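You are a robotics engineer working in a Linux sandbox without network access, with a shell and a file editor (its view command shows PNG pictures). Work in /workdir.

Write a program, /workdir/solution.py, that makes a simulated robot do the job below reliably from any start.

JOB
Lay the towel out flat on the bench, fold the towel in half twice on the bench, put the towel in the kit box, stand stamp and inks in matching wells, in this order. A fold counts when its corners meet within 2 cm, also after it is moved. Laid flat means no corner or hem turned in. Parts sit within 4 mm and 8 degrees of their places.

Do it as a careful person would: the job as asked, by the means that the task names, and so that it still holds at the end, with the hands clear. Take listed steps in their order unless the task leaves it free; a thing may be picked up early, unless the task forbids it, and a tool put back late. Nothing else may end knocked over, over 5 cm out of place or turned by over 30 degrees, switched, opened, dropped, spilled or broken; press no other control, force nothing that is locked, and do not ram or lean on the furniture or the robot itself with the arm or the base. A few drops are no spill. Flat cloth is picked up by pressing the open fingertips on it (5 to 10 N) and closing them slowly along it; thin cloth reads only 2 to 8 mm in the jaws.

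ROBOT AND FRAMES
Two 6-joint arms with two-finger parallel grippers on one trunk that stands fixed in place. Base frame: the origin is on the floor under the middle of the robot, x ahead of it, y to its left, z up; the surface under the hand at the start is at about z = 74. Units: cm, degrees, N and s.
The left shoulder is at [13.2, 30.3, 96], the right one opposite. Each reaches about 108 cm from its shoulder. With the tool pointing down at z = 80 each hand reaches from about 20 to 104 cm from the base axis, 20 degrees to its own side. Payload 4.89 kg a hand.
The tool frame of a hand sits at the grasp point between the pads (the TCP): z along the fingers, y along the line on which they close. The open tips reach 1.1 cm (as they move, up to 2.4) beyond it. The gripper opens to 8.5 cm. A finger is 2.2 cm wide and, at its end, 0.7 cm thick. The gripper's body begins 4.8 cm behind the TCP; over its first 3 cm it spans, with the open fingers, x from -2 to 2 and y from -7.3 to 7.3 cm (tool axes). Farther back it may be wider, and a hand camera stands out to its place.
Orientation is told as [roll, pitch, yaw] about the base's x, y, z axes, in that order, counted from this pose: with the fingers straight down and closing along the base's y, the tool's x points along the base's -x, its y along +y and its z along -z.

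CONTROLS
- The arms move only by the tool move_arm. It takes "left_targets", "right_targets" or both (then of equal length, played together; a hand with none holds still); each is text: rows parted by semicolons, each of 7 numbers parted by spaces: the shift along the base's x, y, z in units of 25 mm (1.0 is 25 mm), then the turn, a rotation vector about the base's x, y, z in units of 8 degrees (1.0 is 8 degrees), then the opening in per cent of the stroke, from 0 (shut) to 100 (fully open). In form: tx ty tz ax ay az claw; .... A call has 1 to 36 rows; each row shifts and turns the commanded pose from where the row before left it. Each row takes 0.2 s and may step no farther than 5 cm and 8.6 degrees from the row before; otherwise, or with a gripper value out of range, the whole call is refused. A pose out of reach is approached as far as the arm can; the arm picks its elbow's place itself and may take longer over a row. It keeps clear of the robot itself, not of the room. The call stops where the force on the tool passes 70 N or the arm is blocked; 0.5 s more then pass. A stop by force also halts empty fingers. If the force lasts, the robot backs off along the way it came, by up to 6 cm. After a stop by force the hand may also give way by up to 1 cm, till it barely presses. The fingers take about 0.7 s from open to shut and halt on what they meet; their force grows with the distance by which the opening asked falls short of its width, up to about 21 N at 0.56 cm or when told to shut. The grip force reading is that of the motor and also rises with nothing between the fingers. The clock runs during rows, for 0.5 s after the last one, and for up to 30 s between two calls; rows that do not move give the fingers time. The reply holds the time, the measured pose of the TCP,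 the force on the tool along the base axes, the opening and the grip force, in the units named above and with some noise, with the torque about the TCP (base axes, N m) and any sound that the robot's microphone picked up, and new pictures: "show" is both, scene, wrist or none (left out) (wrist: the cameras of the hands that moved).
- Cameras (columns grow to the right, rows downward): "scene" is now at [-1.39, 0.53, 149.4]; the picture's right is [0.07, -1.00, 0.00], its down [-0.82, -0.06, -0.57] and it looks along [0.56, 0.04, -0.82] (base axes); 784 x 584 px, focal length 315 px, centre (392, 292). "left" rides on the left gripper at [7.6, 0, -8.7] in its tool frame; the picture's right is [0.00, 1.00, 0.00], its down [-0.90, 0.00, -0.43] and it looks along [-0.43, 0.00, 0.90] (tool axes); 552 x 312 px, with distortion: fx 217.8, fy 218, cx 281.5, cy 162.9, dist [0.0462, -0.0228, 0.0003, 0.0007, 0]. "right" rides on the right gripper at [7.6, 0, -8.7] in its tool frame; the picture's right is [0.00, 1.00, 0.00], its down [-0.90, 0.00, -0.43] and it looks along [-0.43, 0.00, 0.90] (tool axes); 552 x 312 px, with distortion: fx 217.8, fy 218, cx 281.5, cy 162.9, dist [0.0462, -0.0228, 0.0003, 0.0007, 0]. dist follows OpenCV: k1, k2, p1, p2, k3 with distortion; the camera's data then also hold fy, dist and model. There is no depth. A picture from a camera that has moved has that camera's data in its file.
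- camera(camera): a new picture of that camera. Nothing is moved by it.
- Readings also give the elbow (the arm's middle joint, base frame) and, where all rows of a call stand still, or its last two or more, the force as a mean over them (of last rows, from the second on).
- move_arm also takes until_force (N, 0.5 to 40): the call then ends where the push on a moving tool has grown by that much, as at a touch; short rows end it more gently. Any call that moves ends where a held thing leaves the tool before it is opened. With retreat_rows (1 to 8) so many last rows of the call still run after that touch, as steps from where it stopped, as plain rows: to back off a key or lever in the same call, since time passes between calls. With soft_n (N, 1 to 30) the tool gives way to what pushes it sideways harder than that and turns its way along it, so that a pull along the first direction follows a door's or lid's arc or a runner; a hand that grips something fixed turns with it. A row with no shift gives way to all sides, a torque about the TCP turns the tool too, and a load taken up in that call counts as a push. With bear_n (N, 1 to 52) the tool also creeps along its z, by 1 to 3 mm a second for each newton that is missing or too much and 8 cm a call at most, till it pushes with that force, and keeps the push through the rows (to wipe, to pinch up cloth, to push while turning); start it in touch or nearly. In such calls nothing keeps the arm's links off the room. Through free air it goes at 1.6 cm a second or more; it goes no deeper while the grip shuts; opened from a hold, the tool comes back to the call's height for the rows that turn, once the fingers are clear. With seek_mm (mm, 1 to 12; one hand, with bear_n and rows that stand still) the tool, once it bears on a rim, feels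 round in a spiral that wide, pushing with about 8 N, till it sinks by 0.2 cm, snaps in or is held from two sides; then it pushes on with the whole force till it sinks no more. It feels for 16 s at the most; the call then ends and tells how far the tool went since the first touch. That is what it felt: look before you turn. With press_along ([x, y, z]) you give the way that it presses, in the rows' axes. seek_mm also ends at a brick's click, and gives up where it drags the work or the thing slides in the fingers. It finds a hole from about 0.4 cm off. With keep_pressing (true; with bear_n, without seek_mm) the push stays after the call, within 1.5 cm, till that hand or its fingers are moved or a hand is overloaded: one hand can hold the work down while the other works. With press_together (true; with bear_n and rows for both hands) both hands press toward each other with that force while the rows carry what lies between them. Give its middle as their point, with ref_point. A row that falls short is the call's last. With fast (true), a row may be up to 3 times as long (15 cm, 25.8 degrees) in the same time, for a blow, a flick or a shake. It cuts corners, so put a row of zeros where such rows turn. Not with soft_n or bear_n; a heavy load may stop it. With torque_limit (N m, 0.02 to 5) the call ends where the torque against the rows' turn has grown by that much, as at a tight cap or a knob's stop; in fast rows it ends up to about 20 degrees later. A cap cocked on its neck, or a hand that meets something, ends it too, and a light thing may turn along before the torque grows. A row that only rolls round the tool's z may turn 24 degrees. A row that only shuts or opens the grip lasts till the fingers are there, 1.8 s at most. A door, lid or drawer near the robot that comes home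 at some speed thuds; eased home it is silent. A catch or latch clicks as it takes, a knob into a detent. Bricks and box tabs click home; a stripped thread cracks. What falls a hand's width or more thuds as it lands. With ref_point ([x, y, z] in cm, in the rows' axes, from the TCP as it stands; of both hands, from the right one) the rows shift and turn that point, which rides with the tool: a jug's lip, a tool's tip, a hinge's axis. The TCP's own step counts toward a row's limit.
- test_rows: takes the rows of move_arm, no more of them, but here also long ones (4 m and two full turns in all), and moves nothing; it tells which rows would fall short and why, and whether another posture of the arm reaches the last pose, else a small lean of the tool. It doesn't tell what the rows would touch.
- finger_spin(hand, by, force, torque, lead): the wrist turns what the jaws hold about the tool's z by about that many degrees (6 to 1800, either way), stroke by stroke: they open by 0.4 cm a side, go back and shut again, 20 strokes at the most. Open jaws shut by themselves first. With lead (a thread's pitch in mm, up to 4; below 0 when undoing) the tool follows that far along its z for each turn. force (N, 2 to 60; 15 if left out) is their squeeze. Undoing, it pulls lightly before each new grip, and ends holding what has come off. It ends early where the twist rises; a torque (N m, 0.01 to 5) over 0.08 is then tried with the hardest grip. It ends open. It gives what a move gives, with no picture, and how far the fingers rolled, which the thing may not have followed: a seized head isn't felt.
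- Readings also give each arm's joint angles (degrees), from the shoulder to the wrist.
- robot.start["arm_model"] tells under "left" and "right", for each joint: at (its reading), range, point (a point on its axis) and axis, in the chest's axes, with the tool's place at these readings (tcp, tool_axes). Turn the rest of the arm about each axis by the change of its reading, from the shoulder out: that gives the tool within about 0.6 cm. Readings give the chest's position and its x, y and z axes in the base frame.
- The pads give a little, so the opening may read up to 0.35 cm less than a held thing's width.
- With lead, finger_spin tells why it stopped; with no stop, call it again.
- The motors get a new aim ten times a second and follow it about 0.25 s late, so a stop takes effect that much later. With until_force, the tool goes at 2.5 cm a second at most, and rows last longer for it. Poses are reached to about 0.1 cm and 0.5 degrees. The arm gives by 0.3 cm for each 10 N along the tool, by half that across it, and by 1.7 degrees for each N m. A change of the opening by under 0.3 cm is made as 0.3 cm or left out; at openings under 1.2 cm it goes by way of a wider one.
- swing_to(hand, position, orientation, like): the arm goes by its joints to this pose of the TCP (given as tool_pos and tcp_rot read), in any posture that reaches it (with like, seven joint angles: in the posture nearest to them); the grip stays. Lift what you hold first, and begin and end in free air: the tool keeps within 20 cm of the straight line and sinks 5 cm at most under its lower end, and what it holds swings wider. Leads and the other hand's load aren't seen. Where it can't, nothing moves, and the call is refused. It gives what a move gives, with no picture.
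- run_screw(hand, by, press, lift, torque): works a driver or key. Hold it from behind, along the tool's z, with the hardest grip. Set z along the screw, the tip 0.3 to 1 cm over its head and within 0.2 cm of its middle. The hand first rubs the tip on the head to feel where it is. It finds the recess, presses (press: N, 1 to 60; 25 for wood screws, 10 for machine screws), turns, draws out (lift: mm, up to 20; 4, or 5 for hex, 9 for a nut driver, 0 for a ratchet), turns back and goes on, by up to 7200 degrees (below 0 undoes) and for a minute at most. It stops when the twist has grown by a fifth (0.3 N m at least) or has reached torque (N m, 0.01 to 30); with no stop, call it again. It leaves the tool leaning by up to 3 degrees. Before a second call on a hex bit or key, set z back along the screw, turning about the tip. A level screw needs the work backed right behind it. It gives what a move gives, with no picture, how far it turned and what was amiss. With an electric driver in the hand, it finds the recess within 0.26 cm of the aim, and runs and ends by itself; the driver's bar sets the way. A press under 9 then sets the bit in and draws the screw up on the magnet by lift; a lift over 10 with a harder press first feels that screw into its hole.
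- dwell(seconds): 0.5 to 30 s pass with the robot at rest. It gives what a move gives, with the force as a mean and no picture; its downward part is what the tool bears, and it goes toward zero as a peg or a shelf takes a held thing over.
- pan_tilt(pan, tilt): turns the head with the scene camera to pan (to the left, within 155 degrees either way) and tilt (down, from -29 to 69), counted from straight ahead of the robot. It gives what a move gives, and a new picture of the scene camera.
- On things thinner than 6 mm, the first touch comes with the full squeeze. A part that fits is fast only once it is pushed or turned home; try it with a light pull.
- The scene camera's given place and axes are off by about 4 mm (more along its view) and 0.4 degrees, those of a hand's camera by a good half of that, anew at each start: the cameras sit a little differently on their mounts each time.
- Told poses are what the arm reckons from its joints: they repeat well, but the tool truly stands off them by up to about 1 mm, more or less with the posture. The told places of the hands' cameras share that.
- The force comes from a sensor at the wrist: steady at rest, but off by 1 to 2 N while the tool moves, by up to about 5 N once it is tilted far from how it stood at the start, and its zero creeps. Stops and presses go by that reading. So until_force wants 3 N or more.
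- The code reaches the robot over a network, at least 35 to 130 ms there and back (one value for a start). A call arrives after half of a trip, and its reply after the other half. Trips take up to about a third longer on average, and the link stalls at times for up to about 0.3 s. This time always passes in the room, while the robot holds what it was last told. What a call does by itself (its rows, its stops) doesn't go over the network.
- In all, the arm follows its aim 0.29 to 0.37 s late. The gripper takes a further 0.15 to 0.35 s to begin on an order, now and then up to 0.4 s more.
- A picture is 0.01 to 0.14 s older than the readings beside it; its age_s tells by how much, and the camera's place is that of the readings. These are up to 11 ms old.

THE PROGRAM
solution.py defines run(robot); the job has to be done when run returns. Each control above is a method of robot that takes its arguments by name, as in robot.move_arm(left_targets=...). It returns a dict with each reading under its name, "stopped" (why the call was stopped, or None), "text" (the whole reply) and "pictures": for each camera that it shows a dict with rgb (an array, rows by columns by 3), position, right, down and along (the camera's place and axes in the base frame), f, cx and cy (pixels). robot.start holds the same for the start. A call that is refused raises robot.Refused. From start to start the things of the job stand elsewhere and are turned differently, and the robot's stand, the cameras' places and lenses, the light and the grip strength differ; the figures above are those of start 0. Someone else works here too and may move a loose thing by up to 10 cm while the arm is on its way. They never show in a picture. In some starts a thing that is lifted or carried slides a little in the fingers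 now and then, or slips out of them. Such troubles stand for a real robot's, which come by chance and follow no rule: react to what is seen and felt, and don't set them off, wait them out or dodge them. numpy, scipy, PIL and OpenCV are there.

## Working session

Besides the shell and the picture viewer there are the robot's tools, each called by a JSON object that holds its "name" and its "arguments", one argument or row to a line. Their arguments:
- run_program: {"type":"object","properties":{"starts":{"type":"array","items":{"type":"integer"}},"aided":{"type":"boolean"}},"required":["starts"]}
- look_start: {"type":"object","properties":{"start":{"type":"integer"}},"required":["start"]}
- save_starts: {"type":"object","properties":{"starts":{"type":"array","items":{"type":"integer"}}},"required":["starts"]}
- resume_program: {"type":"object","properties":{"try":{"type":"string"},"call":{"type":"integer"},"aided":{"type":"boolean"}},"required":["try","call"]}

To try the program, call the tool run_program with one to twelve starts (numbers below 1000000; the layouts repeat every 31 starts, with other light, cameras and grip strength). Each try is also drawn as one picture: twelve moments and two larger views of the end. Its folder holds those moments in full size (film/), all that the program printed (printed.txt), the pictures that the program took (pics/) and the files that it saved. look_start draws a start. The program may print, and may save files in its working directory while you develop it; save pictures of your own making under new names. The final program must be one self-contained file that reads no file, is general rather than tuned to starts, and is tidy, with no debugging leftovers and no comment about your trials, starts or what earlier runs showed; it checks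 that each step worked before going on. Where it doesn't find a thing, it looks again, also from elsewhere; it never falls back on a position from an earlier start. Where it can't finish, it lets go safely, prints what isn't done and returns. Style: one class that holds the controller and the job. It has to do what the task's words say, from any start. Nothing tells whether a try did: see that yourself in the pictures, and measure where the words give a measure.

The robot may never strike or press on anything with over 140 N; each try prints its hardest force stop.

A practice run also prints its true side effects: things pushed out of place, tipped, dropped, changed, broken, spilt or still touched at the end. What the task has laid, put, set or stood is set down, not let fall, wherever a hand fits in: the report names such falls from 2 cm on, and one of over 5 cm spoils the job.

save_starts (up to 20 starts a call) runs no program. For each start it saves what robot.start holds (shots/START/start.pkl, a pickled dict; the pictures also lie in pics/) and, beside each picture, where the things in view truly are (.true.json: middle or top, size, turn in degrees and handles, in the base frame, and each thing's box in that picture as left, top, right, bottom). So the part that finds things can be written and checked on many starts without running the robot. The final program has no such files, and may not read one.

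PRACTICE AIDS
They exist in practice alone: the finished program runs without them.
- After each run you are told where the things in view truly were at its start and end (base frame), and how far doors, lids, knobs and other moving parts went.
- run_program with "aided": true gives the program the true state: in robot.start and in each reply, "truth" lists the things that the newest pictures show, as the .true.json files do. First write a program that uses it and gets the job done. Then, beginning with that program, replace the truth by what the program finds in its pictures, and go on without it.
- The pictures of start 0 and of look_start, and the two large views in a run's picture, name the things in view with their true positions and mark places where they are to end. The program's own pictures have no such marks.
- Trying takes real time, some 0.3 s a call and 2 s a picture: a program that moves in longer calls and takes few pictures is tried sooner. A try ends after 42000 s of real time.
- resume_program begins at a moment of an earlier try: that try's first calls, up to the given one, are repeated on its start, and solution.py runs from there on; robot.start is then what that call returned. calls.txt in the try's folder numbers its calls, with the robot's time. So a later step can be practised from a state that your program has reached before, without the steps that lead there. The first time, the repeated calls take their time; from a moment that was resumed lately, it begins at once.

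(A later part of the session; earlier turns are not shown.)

View /workdir/tmp/a.png

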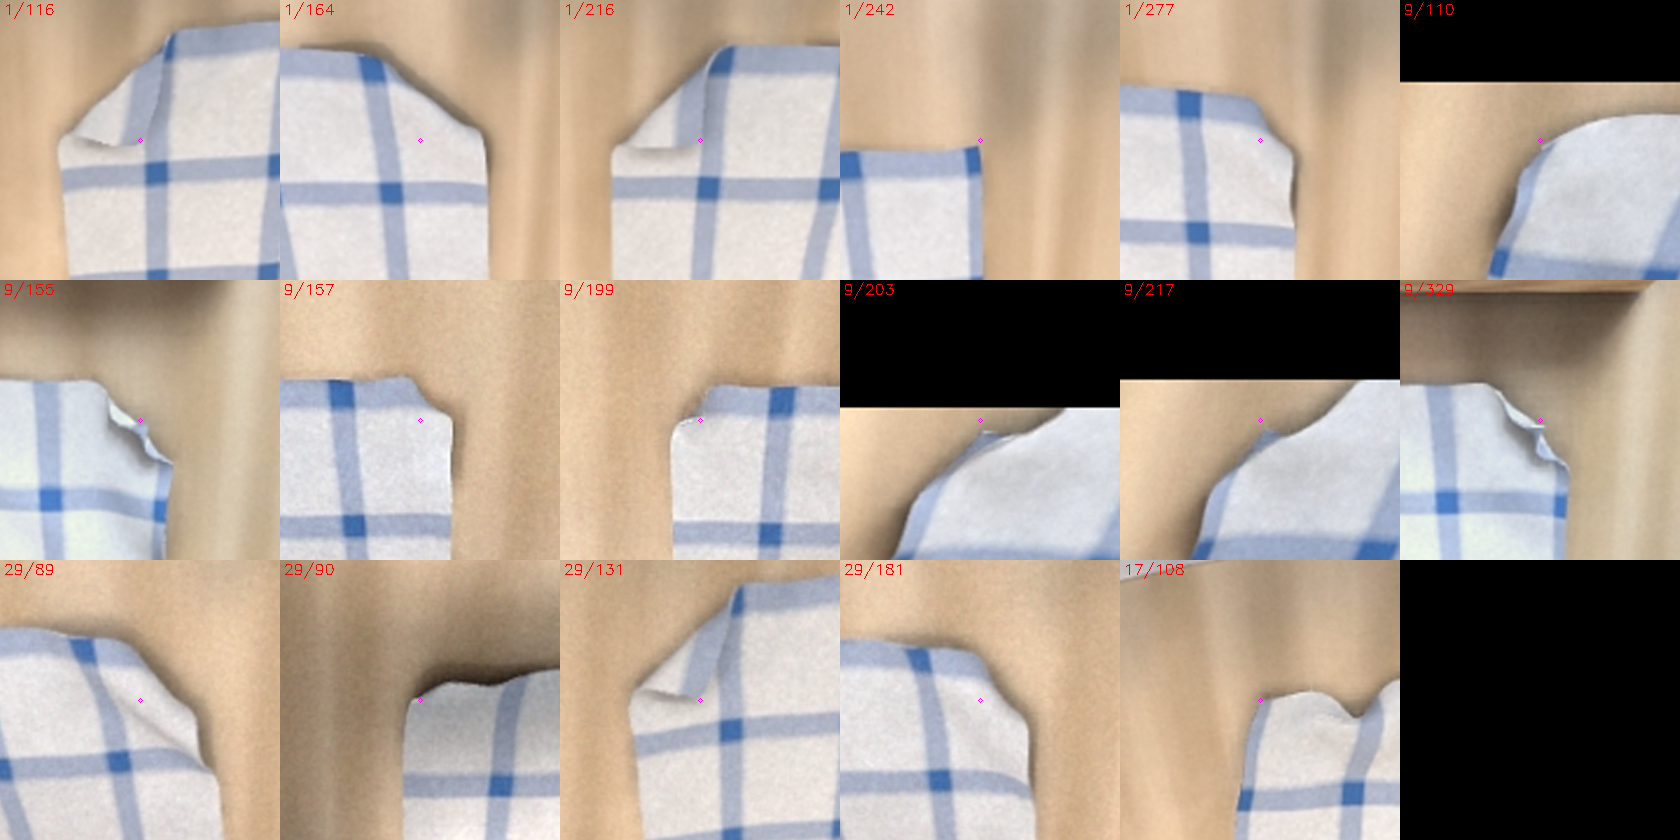

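```bash
cd /workdir && cat dev/bx.py; python3 dev/bx.py 044; cat src/60_fold.py
```

```text
# corner stack (toward crease, toward hems' outside, z) by layer, before the pinch and in the box
import sys,glob,re; sys.path.insert(0,'dev'); from t5 import *
def frame(t,yaw):
    K=np.array(t['own_corners']); u=np.array([-np.sin(yaw),np.cos(yaw),0]); d=np.array(t['centre'])-K.mean(0); u*=np.sign(u@d); v=np.array([-u[1],u[0],0]); v*=-np.sign(v@d)
    return K@np.array([u,v,[0,0,1]]).T
for pre in sys.argv[1:]:
  for run in sorted(glob.glob('runs/'+pre+'*'),key=lambda r:int(r.split('start')[1])):
    R={r[0]:r for r in recs(run)}; L=open(run+'/log.txt').read().split('\n'); T=lambda n:R[n][3]['towel']; KK=lambda n:np.array(T(n)['own_corners'])
    for i,l in enumerate(L):
        if not l.startswith('>> GAP bx.rel'): continue
        last=lambda tag:int([m for m in L[:i+1] if m.startswith('>> GAP '+tag)][-1].split()[3])
        try: a,b,c,d=map(last,('f1.pin','f2.pin','bx.pin','bx.rel'))
        except IndexError: continue
        m1=np.argsort(KK(a)[:,2])[2:]; m2=np.argsort(np.linalg.norm(KK(c)-KK(b),axis=1))[2:]
        order=sorted(range(4),key=lambda k:(3-(k in m1)) if k in m2 else (k in m1))
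        h=min(('left','right'),key=lambda h:abs(R[c][2][h+'_grip_width']-.6)); o=[]
        for n,m in((last('bx.see'),c),(d,d)):
            K=frame(T(n),np.radians(R[m][2][h+'_tcp_rot'][2]))[order]; K-=K[0]; D=K[:,None]-K
            o.append(' '.join('%4.1f,%4.1f,%3.1f'%tuple(k) for k in K[1:])+' =%.1f/%.1f'%(np.linalg.norm(D[...,:2],axis=2).max(),np.linalg.norm(D,axis=2).max()))
        print(run[5:8],'%2s'%run[14:],d,R[c][2][h+'_grip_width'],' > '.join(o))
044  3 387 0.39  2.1, 0.2,-0.1 -0.7, 0.8,-0.1  0.5, 0.8,0.9 =2.9/2.9 >  1.7, 1.4,-0.4  1.0, 1.2,-0.4  2.4, 2.0,0.3 =3.1/3.1
044  7 244 0.35 -0.5,-0.4,0.2  0.5, 0.0,1.2  0.0,-0.5,1.0 =1.1/1.5 > -0.0,-0.1,0.4  1.5, 0.2,1.4  2.2, 0.8,1.0 =2.4/2.5
044 12 305 0.35 -0.0,-0.3,0.2 -0.5, 0.2,1.6  1.1, 0.3,1.0 =1.6/1.7 >  0.9,-0.4,0.0  0.8,-0.2,1.2  2.3, 0.4,0.6 =2.3/2.4
044 16 229 0.99 -0.4,-0.0,0.2  0.0,-1.5,0.5 -1.6, 0.9,-0.1 =2.9/2.9 >  0.1,-0.1,0.7  1.7,-0.9,-1.4  0.1, 0.6,1.1 =2.2/3.3

    # ------------------------------------------------------------------ folding

    def inspect(self, long, short, tolerance):
        """The outline of the folded towel, which has to be a clean rectangle of this size."""
        shape = self.find_towel(20 + 0.68 * long)
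        if min(max(self.misfit(shape, *size)) for size in permutations((long, short))) > tolerance:
            raise RuntimeError("the towel's corners don't meet")
        return shape

    def fold_lengthwise(self, shape):
        """Bring one long hem over onto the other, taut.  Gives the side on which both then lie."""
        corners, side = self.corners_of(shape), self.held_side(shape)
        grips, goals = self.plan_pair(corners[side], -side), corners[-side]
        if grips is None:
            raise RuntimeError("the towel's corners are out of reach")
        grips = self.take(grips)
        self.carry({hand: [self.shifted(self.pose(hand), 2 * goal.ahead, BENCH_Z + 5.5)]
                    for hand, goal in goals.items()}, step=2.0)
        span = self.tauten(TOWEL_LONG + 0.5, dict.fromkeys(HANDS, 0.5))
        curled = max(HANDS, key=self.width)
        askew = -SIDE[curled] * max(span - TOWEL_LONG + 2 * INSET, 0) / 2

        def follow(profile):
            left = self.unit(goals["left"].point - goals["right"].point)
            ahead, paths = side * self.leftward(left), {}
            for hand, grip in grips.items():
                inset = INSET - 0.6 * (hand == curled)
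                place = ((goals["left"].point + goals["right"].point) / 2 - inset * ahead
                         + (askew + SIDE[hand] * span / 2) * left)
                out = self.toward(self.heading(ahead) - side * SIDE[hand] * FOLD_SLANT)
                yaw = grip.last_yaw + self.wrap(self.heading(out) + 90 - grip.last_yaw, 180)
                last = self.laying_pose(hand, place, BENCH_Z + 1.2, yaw, out)
                paths[hand] = [self.at(place - (1 - share) * (TOWEL_SHORT - 2 * INSET) * ahead, BENCH_Z + height,
                                       yaw if share > 0.6 else yaw + (1 - share) * (grip.pose[3] - yaw),
                                       last[4:6] * (share > 0.6)) for share, height in profile]
            self.carry(paths, step=2.0)

        for goal in goals.values():
            goal.point = goal.point - FOLD_DRAG[side] * self.site.ahead
        for profile in (FOLD_RISE[side] + FOLD_TOP, FOLD_TOP):
            follow(profile)
            for hand, goal in goals.items():
                seen = self.same_tip(self.silhouette([self.picture(hand)], goal.point, 11, 0.07), goal, 7.0)
                goal.point = seen.point + 0.5 * goal.size * goal.out
        follow(FOLD_FALL)
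        self.release_corners(grips["left"].tip.hem)
        self.towel_near = np.mean([goal.point - PAD_SHORT / 2 * goal.ahead for goal in goals.values()], axis=0)
        self.lay_out(goals.values(), 2)
        return -side

    def edge_grip(self, hand, point, out, bite, thickness):
        """A grip on an edge of the folded towel; or None."""
        pose = self.stance(hand, point - (bite - 0.8) / 2 * out, out, bite + 0.8,
                           self.roll_over(thickness, bite + 0.8))
        if pose is None:
            return None
        return SimpleNamespace(hand=hand, pose=pose, out=out, bite=bite, thickness=thickness,
                               anchor=point - bite * out)

    def take_edge(self, grip, least):
        """Pinch an edge.  If the jaws hold less than this, smooth it out again and give False."""
        self.pinch({grip.hand: grip}, grip.thickness)
        if self.width(grip.hand) > least:
            return True
        self.lift([grip.hand], -3.5, step=0.4, ease=1, until_force=3.5)
        self.stroke({grip.hand: grip.out}, 7.0, 4, (0, 8, 5))
        self.lift([grip.hand], 9)
        return False

    def crosswise_plans(self, shape, hems, bite):
        """The ways for one hand to take either end of the strip over to the other end."""
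        corners = self.corners_of(shape)
        ends = {end: (corners[NEAR][end].point + corners[FAR][end].point) / 2 for end in HANDS}
        for hand, end in product(HANDS, HANDS):
            moving, stack = corners[hems][end], corners[hems][OTHER[end]]
            out = self.unit(ends[end] - ends[OTHER[end]])
            grip = self.edge_grip(hand, moving.point - self.wing * moving.ahead, out, bite, 2 * LAYER)
            if grip is None:
                continue
            middle = stack.point - (self.wing - 0.2) * stack.ahead
            goal = middle + bite * out
            last = self.laying_pose(hand, goal, BENCH_Z + 1.8, grip.pose[3], -out)
            path = [self.at((grip.anchor + goal) / 2, BENCH_Z + PAD_LONG - bite + 1.4, last[3]),
                    self.at(goal + 3.1 * out, BENCH_Z + 6.5, last[3], last[4:6] / 2), last]
            if self.gap(last, goal) < 0.1 and all(self.workable(hand, pose, 1.6)
                                                  for pose in (grip.pose, last)):
                cost = np.hypot(*grip.pose[4:6]) + np.linalg.norm(last[4:6] - 35 * out)
                edges = [SimpleNamespace(point=ends[OTHER[end]] - 2 * stack.ahead, out=-out),
                         SimpleNamespace(point=stack.point - stack.ahead, out=-out)]
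                yield SimpleNamespace(grip=grip, path=path, edges=edges, cost=cost)

    def fold_crosswise(self, hems, tolerance):
        """Fold the strip end over end.  Gives the heading of the new crease from the middle."""
        for bite in (4.8, 5.4, 4.4):
            shape = self.inspect(TOWEL_LONG, PAD_SHORT, tolerance)
            plan = min(self.crosswise_plans(shape, hems, bite), key=lambda plan: plan.cost, default=None)
            if plan and self.take_edge(plan.grip, 0.235):
                hand, out = plan.grip.hand, plan.grip.out
                self.make_way(hand, plan.path)
                self.carry({hand: plan.path[:1]}, step=2.0, ease=3)
                self.carry({hand: plan.path[1:]}, step=1.5, ease=3)
                self.release({hand: -out}, draw=5.5)
                self.towel_near = shape.centre - PAD_LONG / 2 * out
                self.lay_out(plan.edges, 4)
                return self.heading(out)
        raise RuntimeError("the end of the folded towel could not be pinched")

    # ------------------------------------------------------------------ into the box

    def box_towel(self, heading, tolerance):
        """Take the folded towel by its crease, which lies roughly this way, and lay it in the bay."""
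        for bite in CREASE_BITES:
            self.find_box()
            self.mark_obstacles()
            corners = self.box_round(self.inspect(PAD_LONG, PAD_SHORT, tolerance)).corners
            middle = corners.mean(axis=0)
            crease = max((corners + np.roll(corners, 1, axis=0)) / 2, key=self.toward(heading).dot)
            plan = self.plan_entry(crease, self.unit(crease - middle), bite)
            if plan and self.take_edge(plan.grip, DOUBLED):
                return self.draw_in(plan, tolerance)
        raise RuntimeError("the folded towel could not be picked up")

    def plan_entry(self, crease, out, bite):
        """A grip on the crease, and the poses behind the box and in its bay; or None."""
        inward = -self.box.along * np.sign(self.box.along @ self.box.bay)
        goal = self.box.bay + (PAD_LONG / 2 - bite) * inward
        turn, plans = self.wrap(self.heading(inward) - self.heading(out)), []
        grips = [self.edge_grip(hand, crease, out, bite, 4 * LAYER) for hand in HANDS]
        for grip, slope in product(filter(None, grips), (25, 15, 5, -5)):
            last = self.at(goal, TRAY_Z + 1.5, grip.pose[3] + turn, -slope * inward)
            behind = self.at(self.box.bay - (BOX_HALF + 6) * inward, BENCH_Z + 1.3, last[3])
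            if self.workable(grip.hand, last, 1.6):
                cost = np.hypot(*grip.pose[4:6]) + np.hypot(*self.leaned(grip.hand, behind)[4:6]) - slope / 2
                plans.append(SimpleNamespace(grip=grip, behind=behind, last=last, inward=inward, cost=cost))
        return min(plans, key=lambda plan: plan.cost, default=None)

    def way_round(self, grip, start, last):
        """A pose by way of which the held towel slides clear of other things."""
        spread = RIM * [PAD_LONG - grip.bite, PAD_SHORT] - [(PAD_LONG - grip.bite) / 2, 0]
        rim = (spread @ [1, 1j]) * (grip.out @ [1, 1j])

        def cost(via):
            poses = np.vstack([np.linspace(start, via, 9)[1:], np.linspace(via, last, 9)[1:]])
            swept = (poses[:, :2] @ [[1], [1j]]) + rim * np.exp(1j * np.radians(poses[:, 3:4] - start[3]))
            room = self.elbow_room(np.dstack([swept.real, swept.imag])).min(axis=1)
            return (self.gap(start, via) + self.gap(via, last) + (np.maximum(4.5 - room, 0) ** 2).sum()
                    + max(self.gap(via, self.arms[grip.hand].base) - 92, 0))

        return min((self.at(start[:2] + by, last[2], yaw) for by in product(range(-12, 37, 4), range(-36, 13, 4))
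                    for yaw in np.linspace(start[3], last[3], 4)), key=cost)

    def draw_in(self, plan, tolerance):
        """Slide the towel behind the box and draw it over the wall; hanging would shift its layers."""
        hand, inward = plan.grip.hand, plan.inward
        slid = [self.way_round(plan.grip, self.pose(hand), plan.behind), plan.behind]
        drawn = [self.shifted(plan.behind, 3 * inward, BENCH_Z + 6.5),
                 self.at(plan.last[:2] - 3 * inward, BENCH_Z + 5, plan.last[3]), plan.last]
        self.make_way(hand, slid + drawn)
        self.carry({hand: slid}, step=1.5, ease=3)
        self.carry({hand: drawn}, step=1.5, ease=3)
        self.release({hand: inward}, draw=2.0)
        self.lay_out([SimpleNamespace(point=self.box.bay + (PAD_LONG / 2 - 0.5) * inward, out=inward)], 4)
        self.towel_near = self.box.bay
        self.find_box()
        shape = self.inspect(PAD_LONG, PAD_SHORT, tolerance + 1.5)
        if self.depth_in_bay(shape.outline).min() < -1.0:
            raise RuntimeError("the towel hangs over the wall of the box")
```

```bash
cd /workdir && ls tmp | tr '\n' ' '; ls runs | cut -d_ -f1 | uniq -c | awk '{printf "%s:%s ",$2,$1}'; echo; python3 dev/bx.py 02 03 040 041 042 043 2>&1 | tail -40
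```

```text
a.png c.py ch2.py chain.py d.py e.py e1.py f.py f2.py fake.py feas.py fk3.py g.py i.py k.py l l.png m0.png m1.png m2.png m3.png m4.png p.py ps.py q.py r.png s.py sh13.pkl sh15.pkl src_016 src_029 src_031 src_035 src_038 src_039 src_040 src_043 tr.txt x.py z.py z2.py z3.py 003:1 004:4 005:1 006:1 007:6 008:8 009:6 010:10 011:4 012:1 013:6 014:1 015:9 016:8 017:8 018:1 019:1 020:1 021:1 022:1 023:1 024:1 025:1 026:1 027:1 028:1 029:1 030:8 031:8 032:1 033:1 034:12 035:6 036:1 037:1 038:12 039:12 040:12 041:12 042:12 043:12 044:12 
031  1 219 0.3 -1.4,-0.7,-0.7 -2.4,-1.1,-0.2 -2.6,-0.2,-1.1 =2.6/2.8 > -1.7,-0.8,-0.5 -4.3,-1.3,0.2 -4.8,-0.6,-0.8 =4.8/4.9
038  1 216 1.06  1.6,-0.9,0.2 -1.5,-1.3,0.3 -1.9,-0.3,-0.3 =3.6/3.6 >  1.1,-0.6,-0.3 -1.0,-1.1,2.7 -3.8,-0.6,1.2 =4.9/5.1
031  2 507 0.24  3.0, 2.5,-0.3  1.7, 5.7,0.5  1.1, 5.7,-0.6 =5.9/6.0 >  2.9, 2.3,-1.9  1.1, 5.4,-1.3  0.8, 5.4,-2.4 =5.5/6.0
034  7 340 0.23 -2.0,-1.6,-0.4 -0.3,-1.1,0.0  0.3,-0.8,0.0 =2.6/2.6 > -1.8,-1.6,-0.5 -0.9,-0.8,0.0 -0.5,-0.5,-0.1 =2.4/2.5
031  8 226 0.24  0.1,-1.2,-0.2  1.2, 0.2,-0.4  2.2, 0.7,0.8 =2.8/3.0 > -0.3,-1.3,-0.1  1.2, 0.2,-1.0  3.2, 1.0,0.0 =4.2/4.2
034  9 250 0.36 -1.9,-3.7,-1.1 -1.2,-0.3,-0.7 -0.1, 0.9,-1.3 =5.0/5.0 > -1.0,-4.1,-0.6 -1.4,-1.2,0.6 -0.9, 0.1,-0.7 =4.2/4.3
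034  9 496 0.31 -5.5, 1.5,-0.7 -2.5, 2.9,-0.5 -3.5, 3.0,-0.7 =5.7/5.7 > -5.5, 1.1,-0.6 -2.5, 2.5,-0.4 -3.3, 2.5,-0.6 =5.6/5.7
034 16 159 0.19 -1.5,-1.8,-0.5  0.2,-2.2,-0.6  0.8,-2.0,-0.8 =2.3/2.4 > -2.5,-1.9,0.6 -1.2,-2.4,-0.2 -0.7,-2.2,-0.5 =3.1/3.2
034 16 403 1.09 -0.7, 0.1,-0.2  0.9,-0.8,-0.5  0.7,-0.5,-0.7 =1.8/1.9 > -1.6,-0.3,0.5 -0.2,-0.9,-0.3 -0.7,-0.7,-0.5 =1.6/1.7
038 22 177 0.45 -1.4,-1.9,-1.2  0.5,-0.2,-1.6  0.6,-0.1,-2.0 =2.7/2.8 > -0.6,-2.6,0.9 -0.1,-0.7,-1.2 -0.6,-1.0,-1.0 =2.7/2.9
038 22 336 1.04 -0.6,-0.2,0.0 -1.4,-0.3,0.0 -1.5, 0.3,0.7 =1.5/1.7 >  0.1,-0.2,0.3  0.4,-0.0,0.7  1.3, 0.5,-0.2 =1.4/1.5
038 29 290 0.36 -1.2,-3.4,-0.9  0.5,-6.9,-0.8 -0.7,-0.2,-1.2 =6.9/6.9 > -1.6,-3.4,0.2 -1.1,-6.8,-1.3 -1.6,-0.0,-0.2 =6.9/7.0
034 29 553 0.55  0.1, 0.4,1.0  1.5, 0.2,0.2  1.1,-0.1,0.2 =1.5/1.6 >  1.5, 1.2,1.2  1.4, 0.6,0.2  0.9, 0.4,0.2 =1.9/2.3
040  1 163 0.65  1.0,-3.2,0.2 -0.9, 0.9,0.0  0.8,-0.7,0.6 =4.6/4.6 >  1.8,-1.5,-0.3  0.0, 1.1,0.0  1.9, 1.2,0.2 =3.2/3.2
040  3 186 0.36  0.4, 0.4,0.3 -1.0,-0.3,0.0 -1.0,-0.4,1.4 =1.6/2.0 >  4.9, 3.7,1.5  4.3, 3.5,0.8  5.0, 3.7,2.9 =6.2/6.9
040 12 178 0.57 -0.3,-0.7,0.0 -1.6,-0.7,1.4 -1.4,-3.9,1.2 =4.1/4.3 >  1.8, 0.9,0.0  1.0, 1.0,1.4  2.1,-2.4,1.0 =3.6/3.6
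040 16 202 0.48  0.5,-6.1,-0.2 -1.4,-4.5,-0.1  8.0,-2.5,0.2 =9.7/9.7 >  1.7,-5.4,-0.1  0.0,-4.5,0.2  3.7, 3.0,-0.5 =8.6/8.6
040 26 202 0.65  0.7, 0.3,0.1 -0.7, 0.4,0.5  0.2,-0.3,1.2 =1.4/1.5 >  0.8, 0.3,0.1  0.3, 0.7,0.8  1.2, 1.1,1.0 =1.6/1.9
043  3 209 0.92 -0.1,-1.2,0.2 -0.4,-0.1,1.1 -0.4,-0.6,1.1 =1.2/1.5 >  1.6, 0.0,0.2  1.5, 0.7,1.2  1.7, 0.7,1.3 =1.8/2.3
043  7 207 0.97 -0.5,-1.1,0.0 -0.5, 0.2,1.2  0.1,-0.4,1.8 =1.3/2.0 > -0.0,-0.8,0.2 -0.1,-0.8,1.4  2.0,-1.0,1.8 =2.2/2.9
043 12 214 0.57  0.0, 0.1,0.2 -0.9,-0.2,0.0 -1.1,-0.3,1.4 =1.2/1.8 > -0.1, 0.1,0.2  0.0,-0.4,0.3  0.8,-0.9,2.1 =1.3/2.4
043 17 209 0.81  1.0,-0.4,0.2  2.7,-0.3,0.6  8.6,-5.6,0.6 =10.2/10.3 >  2.0, 1.5,-0.3  3.4, 0.4,-0.7  3.5, 1.9,-0.2 =4.0/4.0
```

```bash
cd /workdir && cat dev/rz2.py dev/off.py; rm -f tmp/a.png; python3 dev/rz2.py 4 044_start3:353:358:361:371 044_start16:184:190:193:214 044_start22:390:396:399:421 044_start0:134:140:143:166 044_start7:196:202:205:228
```

```text
# raw hand pictures round REL lines: rz2.py run:call ...
import sys,re; sys.path.insert(0,'dev')
from off import *
T=[]
for spec in sys.argv[2:]:
    run,*ns=spec.split(':')
    for n in map(int,ns):
        j,p=replay(run,n); im=np.clip((p.rgb-150)*1.5+140,0,255).astype(np.uint8)[...,::-1].copy()
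        for k in j.truth['towel']['own_corners']:
            u=j.project(p,k)
            if np.isfinite(u).all(): cv2.circle(im,tuple(int(x) for x in u),3,(255,0,255))
        im=im[:,60:-60].copy(); cv2.putText(im,f'{run[9:]}/{n}',(3,14),0,.5,(0,0,255)); T.append(im)
sheet(T,int(sys.argv[1]))
import sys,pickle,numpy as np
sys.path.insert(0,'/workdir/dev')
from core import *
np.set_printoptions(precision=1,suppress=True,linewidth=200)
LAY={0:(67,15.5),1:(82,-29.5),2:(67,10.5),3:(82,-19.5),4:(87,-14.5),5:(97,-34.5),6:(87,-24.5),7:(77,-24.5),8:(67,-24.5),9:(92,-29.5),11:(62,-9.5),12:(62,10.5),15:(97,-24.5),16:(72,20.5),17:(102,-19.5),18:(72,15.5),22:(77,10.5),25:(82,-39.5),26:(72,-19.5),29:(87,-54.5)}
def job(s):
    st=pickle.load(open('/workdir/shots/%d/start.pkl'%s,'rb'))
    j=KitJob(SimpleNamespace(start=st)); b=np.array(LAY[s])+[.3,0]
    g=j.grid(ROOM,.5,74); P=g.points[...,:2]
    j.bench=SimpleNamespace(grid=g,back=np.array([1.,0]),depth=b[0]+41.5,inside=np.min([41.5,79]-abs(P-b),axis=2),clutter=np.linalg.norm(P-b-[-5.3,-58],axis=2)<14)
    c=b+[-23.5,5]; j.box=SimpleNamespace(along=np.array([1.,0]),across=np.array([0,1.]),centre=c,bay=c+[0,3.3])
    j.parts={n:b+[-21+d,-18] for n,d in zip(INKS+('stamp',),(-12,-6,6,12,0))}
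    j.mark_obstacles(); j.site=j.choose_site(); return j
import glob,json
from t5 import recs
_R={}
def replay(run,n,j=None):
    """the job as it was at camera call n of a run, and that picture"""
    R=_R.setdefault(run,None) or recs('/workdir/runs/'+run); _R[run]=R
    cams=[r for r in R if r[1] in('camera','pan_tilt')]; fs=sorted(glob.glob(f'/workdir/runs/{run}/pics/*.png'),key=lambda f:int(f.split('/')[-1].split('_')[0]))[-len(cams):]
    r,f=next((r,f) for r,f in zip(cams,fs) if r[0]==n)
    if j is None:
        j=KitJob(SimpleNamespace(start=r[2])); cs=sorted(glob.glob(f'/workdir/runs/{run}/ctx*.pkl'))
        vars(j).update(pickle.load(open(([c for c in cs if int(c.split('ctx')[1][:-4])<=n] or cs[:1])[-1],'rb')))
    j.state.update(r[2]); j.truth=r[3]; raw=json.load(open(f[:-3]+'json')); raw['rgb']=cv2.imread(f)[...,::-1]; j.file=f
    return j,j.prepared(f.split('_')[-1][:-4],raw)
def sheet(T,c):
    T=list(T); T+=[T[0]*0]*(-len(T)%c); cv2.imwrite('/workdir/tmp/a.png',np.vstack([np.hstack(T[i:i+c]) for i in range(0,len(T),c)]))Traceback (most recent call last):
  File "/workdir/dev/rz2.py", line 8, in <module>
    j,p=replay(run,n); im=np.clip((p.rgb-150)*1.5+140,0,255).astype(np.uint8)[...,::-1].copy()
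        ~~~~~~^^^^^^^
  File "/workdir/dev/off.py", line 21, in replay
    r,f=next((r,f) for r,f in zip(cams,fs) if r[0]==n)
        ~~~~^^^^^^^^^^^^^^^^^^^^^^^^^^^^^^^^^^^^^^^^^^
StopIteration
```

View /workdir/tmp/a.png

```text
The path /workdir/tmp/a.png does not exist. Please provide a valid path.
```

```bash
cd /workdir && python3 - <<'E'
s=open('dev/off.py').read()
s=s.replace("r,f=next((r,f) for r,f in zip(cams,fs) if r[0]==n)","r,f=min(zip(cams,fs),key=lambda x:abs(x[0][0]-n+.1))")
open('dev/off.py','w').write(s)
E
rm -f tmp/a.png; python3 dev/rz2.py 4 044_start3:353:358:361:371 044_start16:184:190:193:214 044_start22:390:396:399:421 044_start0:134:140:143:166 044_start7:196:202:205:228
```

```text
(no output)
```

View /workdir/tmp/a.png

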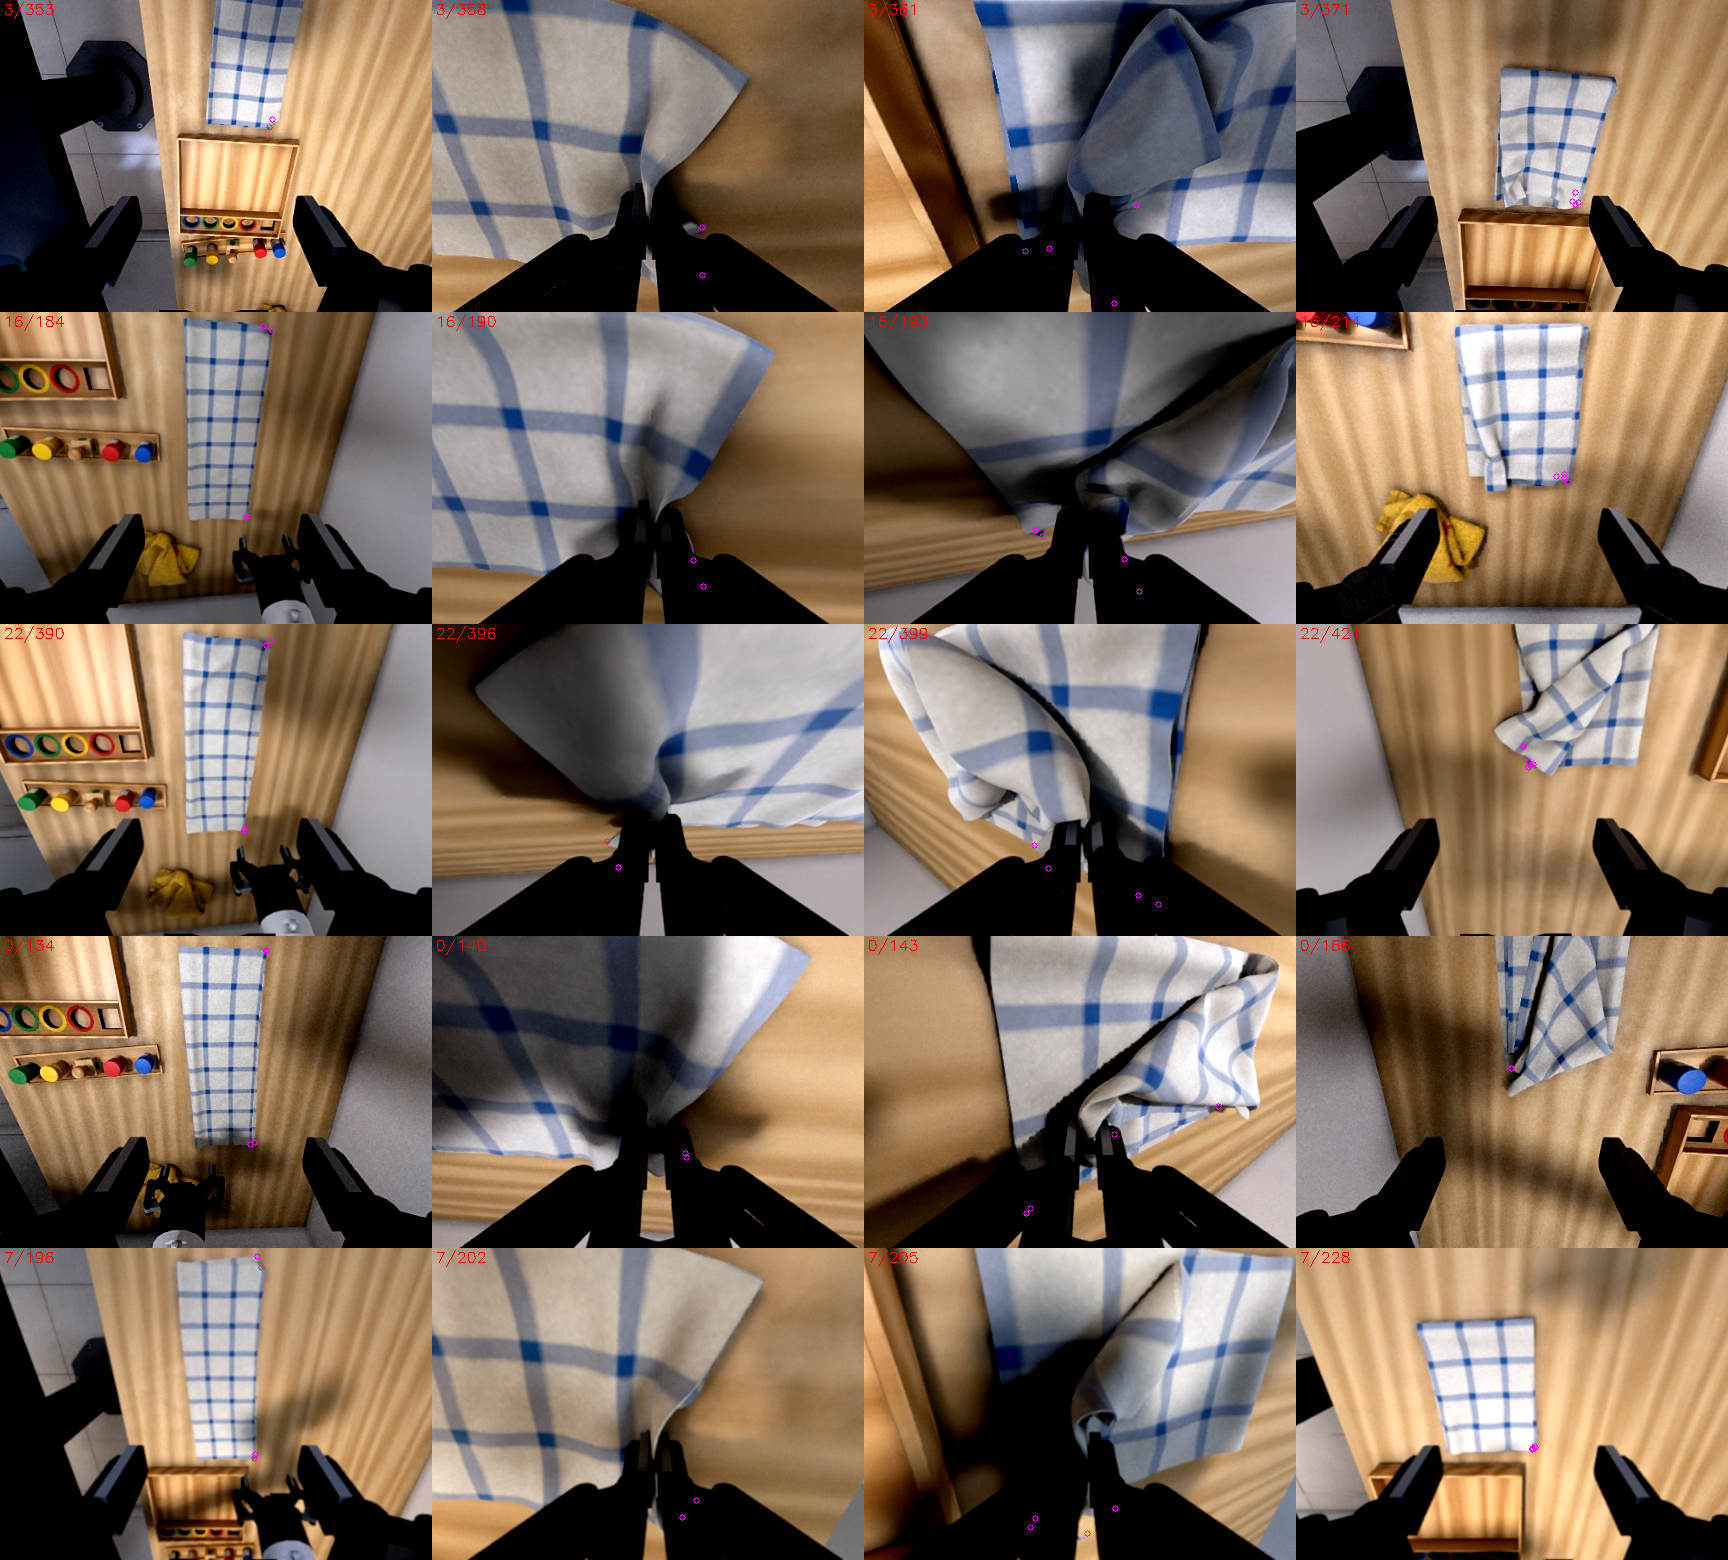

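```bash
cd /workdir && sed -n '/def choose_site/,/^    def [a-z_]*(self.*:$/p' src/30_survey.py; grep -n -A12 'def footing\|def elbow_room\|def clearance\|def on_site' src/*.py | cut -d- -f3- | head -60; python3 - <<'E'
import sys; sys.path.insert(0,'dev')
from off import *
for s in LAY:
    j=job(s); print(s,LAY[s],j.site.centre,j.site.angle,end=' | ')
print(); print(j.arms)
E
```

```text
    def choose_site(self):
        """The free part of the bench where both hands get at the spread towel best."""
        centres = self.bench.grid.points[::2, ::2, :2].reshape(-1, 2)
        centres = centres[np.minimum(self.clearance(centres), self.on_bench(centres)) > 16]
        if not len(centres):
            raise RuntimeError("there is no room to spread the towel")
        best = None
        for angle in range(-45, 46, 5):
            ahead, left = self.toward(angle), self.toward(angle + 90)
            outline = centres[:, None] + RIM * [TOWEL_LONG, TOWEL_SHORT] @ [left, ahead]
            margins = [self.clearance(outline).min(axis=1) - 1.5,
                       self.on_bench(outline).min(axis=1) - 3.5,
                       self.bench.depth - (outline @ self.bench.back).max(axis=1) - 7.0]
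            for hand in HANDS:
                side = centres + SIDE[hand] * (TOWEL_LONG / 2 - 1) * left
                near, far = (side + way * (TOWEL_SHORT / 2 - 1) * ahead for way in (-1, 1))
                x, y = (near - self.arms[hand].base[:2]).T
                margins += [self.clearance(near) - 4.0, 31 + 29 * SIDE[hand] * np.arctan2(y, x)]
                margins += [0.6 * (103.0 - np.linalg.norm(corner - self.arms[hand].base[:2], axis=1))
                            for corner in (near, far)]
            score = -np.exp(-0.6 * np.array(margins)).sum(axis=0) - 1e-4 * abs(angle)
            if best is None or score.max() > best.score:
                best = SimpleNamespace(score=score.max(), centre=centres[score.argmax()],
                                       ahead=ahead, left=left, angle=float(angle))
        return best

    def on_site(self, ahead, left):
src/30_survey.py:162:    def clearance(self, points):
        return self.read(self.bench.grid, self.bench.clear, points)

    def on_bench(self, points):
        return self.read(self.bench.grid, self.bench.inside, points)

src/30_survey.py:168:    def elbow_room(self, points):
        """How far a point on the bench is from other things, or from slipping off its edge."""
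        return np.minimum(self.clearance(points), self.on_bench(points) + 1.2)

src/30_survey.py:172:    def footing(self, points):
        """The least room round these points, if they are all on the bench or all in the bay."""
        return max(self.elbow_room(points).min(), self.depth_in_bay(points).min())

    def choose_site(self):
        """The free part of the bench where both hands get at the spread towel best."""
        centres = self.bench.grid.points[::2, ::2, :2].reshape(-1, 2)
        centres = centres[np.minimum(self.clearance(centres), self.on_bench(centres)) > 16]
        if not len(centres):
            raise RuntimeError("there is no room to spread the towel")
        best = None
        for angle in range(-45, 46, 5):
            ahead, left = self.toward(angle), self.toward(angle + 90)

src/30_survey.py:202:    def on_site(self, ahead, left):
        return self.site.centre + ahead * self.site.ahead + left * self.site.left

0 (67, 15.5) [82.  5.] 0.0 | 1 (82, -29.5) [66. 20.] 0.0 | 2 (67, 10.5) [82.  1.] 0.0 | 3 (82, -19.5) [66. 29.] 0.0 | 4 (87, -14.5) [70. 34.] 0.0 | 5 (97, -34.5) [79. 15.] 0.0 | 6 (87, -24.5) [70. 25.] 0.0 | 7 (77, -24.5) [66. 25.] 0.0 | 8 (67, -24.5) [72. 21.] -15.0 | 9 (92, -29.5) [75. 20.] 0.0 | 11 (62, -9.5) [77.  5.] 0.0 | 12 (62, 10.5) [76. 24.] 0.0 | 15 (97, -24.5) [79. 25.] 0.0 | 16 (72, 20.5) [87.  7.] 0.0 | 17 (102, -19.5) [84. 28.] -5.0 | 18 (72, 15.5) [87.  4.] 0.0 | 22 (77, 10.5) [78. 52.] -30.0 | 25 (82, -39.5) [65. 10.] 0.0 | 26 (72, -19.5) [77. 26.] -15.0 | 29 (87, -54.5) [70. -5.] 0.0 | 
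{'left': namespace(base=array([ 6., 42., 96.]), upper=np.float64(42.50715486797826), fore=np.float64(39.19464376566816), offset=np.float64(-13.400488999999999), knuckle=np.float64(10.004199999999997), hand=np.float64(26.606250000000006)), 'right': namespace(base=array([  6., -42.,  96.]), upper=np.float64(42.495575635449306), fore=np.float64(39.19143270485288), offset=np.float64(13.400907), knuckle=np.float64(10.005247), hand=np.float64(26.635863000000004))}
```

```bash
cd /workdir && cat > tmp/two.py <<'E'
import sys; sys.path.insert(0,'dev')
from off import *
def plans(j,centre,angle,hems=FAR,bite=4.4,wh=2.6,wc=2.6):
    ahead,left=j.toward(angle),j.toward(angle+90); res=[]
    for e,hh in product((1,-1),HANDS):
        out=e*left
        picks={}
        for h in HANDS:
            s=hems if h==hh else -hems
            p=centre+out*TOWEL_LONG/2+s*ahead*(PAD_SHORT/2-(wh if h==hh else wc)); mid=p-(bite-.8)/2*out
            picks[h]=[]
            if j.footing(mid+np.outer((-1,0,1),(bite/2+.8)*out))<1.7: continue
            for yaw,lean in product(j.heading(out)+np.array([-90,90]),range(-40,41,10)):
                pose=j.unwound(h,j.at(mid,BENCH_Z,yaw,lean*ahead))
                if j.comfortable(h,j.raised(pose,2)) and j.headroom(pose,bite+.8)>.5: picks[h].append((pose,p-bite*out,lean,j.body(h,pose,bite+.8)))
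        ok=[(a,b) for a,b in product(*picks.values()) if j.apart(a[3],b[3])>2.5]
        if not ok: res.append(f'e{e}{hh[0]}:-'); continue
        best=None
        for drag in (0,8,16,22):
            for a,b in ok:
                opts={}
                for h,g in zip(HANDS,(a,b)):
                    opts[h]=[]
                    for slope,lean in product((50,40,30,15),range(-40,41,20)):
                        pose=j.at(g[1]-(TOWEL_LONG-2*bite-drag)*out,BENCH_Z+1.8,g[0][3],lean*ahead+slope*out)
                        way=j.unit(pose[:2]-j.arms[h].base[:2])
                        key=(h,e,hh,drag,round(pose[3]),slope,lean)
                        if key not in C: C[key]=SimpleNamespace(pose=pose,cost=(50-slope)*(1 if h==hh else .3)+abs(lean)/2,s=(slope,lean)) if pose[4:6]@way<42 and j.comfortable(h,pose) and abs(j.unwound(h,pose)[3]-pose[3])<1 and j.headroom(pose,1.6)>.5 else None
                        if C[key]: opts[h].append(C[key])
                c=j.cheapest(opts,1.6)
                if c:
                    cost=drag+sum(o.cost for o in c.values())+(abs(a[2])+abs(b[2]))/2
                    if best is None or cost<best[0]: best=(cost,drag,[(round(g[0][3]),g[2]) for g in(a,b)],[o.s for o in c.values()])
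        res.append(f'e{e}{hh[0]}:'+(str(best).replace(' ','') if best else 'nolay'))
    return res
for s in map(int,sys.argv[1:]):
    j=job(s); C={}
    print(s,*plans(j,j.on_site(-15+8.6,0),j.site.angle),flush=True)
E
(python3 tmp/two.py 0 1 2 3 4 5 6 7 8 9 > tmp/o1.txt & python3 tmp/two.py 11 12 15 16 17 18 22 25 26 29 > tmp/o2.txt; wait); cat tmp/o1.txt tmp/o2.txt
```

```text
0 e1l:(92.5,22,[(0,-20),(0,20)],[(30,0),(15,40)]) e1r:- e-1l:- e-1r:nolay
1 e1l:(54.0,8,[(0,-10),(0,30)],[(50,-20),(30,20)]) e1r:- e-1l:(49.0,8,[(0,-30),(0,0)],[(50,0),(30,40)]) e-1r:(72.0,22,[(0,0),(180,-30)],[(50,0),(15,0)])
2 e1l:(107.5,22,[(0,-20),(0,20)],[(15,0),(15,40)]) e1r:- e-1l:- e-1r:nolay
3 e1l:- e1r:- e-1l:(61.5,16,[(0,-30),(0,0)],[(50,-20),(15,20)]) e-1r:nolay
4 e1l:- e1r:- e-1l:(67.5,22,[(0,-30),(0,0)],[(50,-20),(15,20)]) e-1r:nolay
5 e1l:(66.5,16,[(0,0),(0,40)],[(50,0),(15,40)]) e1r:- e-1l:(58.5,8,[(0,0),(0,40)],[(50,-20),(15,20)]) e-1r:nolay
6 e1l:- e1r:- e-1l:(57.0,16,[(0,-30),(0,0)],[(50,0),(30,40)]) e-1r:nolay
7 e1l:- e1r:- e-1l:(53.5,8,[(0,-30),(0,0)],[(50,0),(15,40)]) e-1r:nolay
8 e1l:- e1r:- e-1l:(61.5,16,[(-15,-30),(-15,0)],[(50,0),(15,40)]) e-1r:(107.5,22,[(-15,0),(165,-20)],[(15,40),(15,20)])
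9 e1l:- e1r:- e-1l:(58.5,8,[(0,-20),(0,20)],[(50,0),(15,40)]) e-1r:nolay
11 e1l:(67.5,22,[(0,-30),(0,0)],[(50,0),(15,40)]) e1r:- e-1l:(66.5,16,[(-180,10),(0,30)],[(50,20),(15,20)]) e-1r:(102.5,22,[(0,0),(0,-30)],[(15,40),(15,0)])
12 e1l:- e1r:- e-1l:(66.5,16,[(0,-20),(0,20)],[(50,-20),(15,20)]) e-1r:nolay
15 e1l:- e1r:- e-1l:(66.5,16,[(0,-20),(0,20)],[(50,0),(15,40)]) e-1r:nolay
16 e1l:nolay e1r:- e-1l:- e-1r:nolay
17 e1l:- e1r:- e-1l:(72.5,22,[(-5,-10),(-5,30)],[(50,0),(15,40)]) e-1r:nolay
18 e1l:(107.5,22,[(0,-10),(0,30)],[(15,0),(15,40)]) e1r:- e-1l:- e-1r:nolay
22 e1l:- e1r:- e-1l:- e-1r:-
25 e1l:(53.5,8,[(0,-30),(0,0)],[(50,0),(15,40)]) e1r:- e-1l:(41.0,0,[(0,-30),(0,0)],[(50,0),(30,40)]) e-1r:(60.0,22,[(0,10),(180,-20)],[(40,20),(40,0)])
26 e1l:- e1r:- e-1l:(67.5,22,[(-15,-30),(-15,0)],[(50,0),(15,40)]) e-1r:nolay
29 e1l:(77.5,22,[(0,-30),(0,0)],[(40,0),(15,40)]) e1r:(51.0,8,[(0,30),(0,-10)],[(40,20),(50,-20)]) e-1l:(46.5,16,[(-180,10),(0,30)],[(50,0),(15,0)]) e-1r:(61.5,16,[(0,0),(0,-30)],[(15,40),(50,0)])
```

```bash
cd /workdir && cat > tmp/two2.py <<'E'
import sys; sys.path.insert(0,'dev')
from off import *
j=job(17); j.headroom=lambda *a:9
for P in ((65,0),(65,25),(85,-10),(85,15)):
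  for sp in (12.5,19.5):
    o=[]
    for ang in range(-15,196,15):   # direction from right hand to left hand
        d=j.toward(ang); opts={}
        for h in HANDS:
            opts[h]=[]
            for yaw,lean in product((ang,ang+180),range(-40,41,5)):
                pose=j.unwound(h,j.at(P+SIDE[h]*sp/2*d,BENCH_Z,yaw,lean*d))
                if j.comfortable(h,j.raised(pose,2)) and abs(j.posture(h,pose).twist)<150: opts[h].append(SimpleNamespace(pose=pose,cost=lean**2,l=lean))
        c=j.cheapest(opts,5.0) if all(opts.values()) else None
        o.append(f"{ang}:"+(f"{c['left'].l},{c['right'].l}" if c else '-'))
    print(P,sp,*o)
E
python3 tmp/two2.py
```

```text
(65, 0) 12.5 -15:-20,15 0:-20,15 15:-10,10 30:0,10 45:-5,5 60:-5,5 75:-5,5 90:-5,5 105:-5,5 120:-5,5 135:-5,5 150:-10,0 165:-10,10 180:-20,15 195:-20,15
(65, 0) 19.5 -15:-10,5 0:-5,5 15:-5,0 30:0,0 45:0,0 60:0,0 75:0,0 90:0,0 105:0,0 120:0,0 135:0,0 150:0,0 165:-5,0 180:-5,5 195:-10,5
(65, 25) 12.5 -15:-20,15 0:-20,15 15:-20,15 30:-20,15 45:-10,5 60:-5,5 75:-5,5 90:-5,5 105:-5,5 120:-5,5 135:-5,5 150:-10,0 165:-15,-5 180:-30,-10 195:-
(65, 25) 19.5 -15:-10,10 0:-10,5 15:-5,5 30:-5,5 45:0,0 60:0,0 75:0,0 90:0,0 105:0,0 120:0,0 135:0,0 150:0,-5 165:-10,-15 180:-25,-20 195:-35,-20
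(85, -10) 12.5 -15:- 0:- 15:- 30:- 45:- 60:- 75:-20,0 90:-5,5 105:-5,5 120:-5,5 135:-5,5 150:-15,5 165:-40,0 180:-40,0 195:-
(85, -10) 19.5 -15:- 0:- 15:- 30:- 45:- 60:- 75:-10,0 90:0,0 105:0,0 120:0,0 135:0,0 150:-10,-5 165:-20,-10 180:-25,-10 195:-35,-10
(85, 15) 12.5 -15:0,40 0:0,40 15:-5,35 30:-10,10 45:0,10 60:-5,5 75:-5,5 90:0,15 105:- 120:- 135:- 150:- 165:- 180:- 195:-
(85, 15) 19.5 -15:10,40 0:5,20 15:5,15 30:0,5 45:0,0 60:0,0 75:0,0 90:0,5 105:0,40 120:- 135:- 150:- 165:- 180:- 195:-
```

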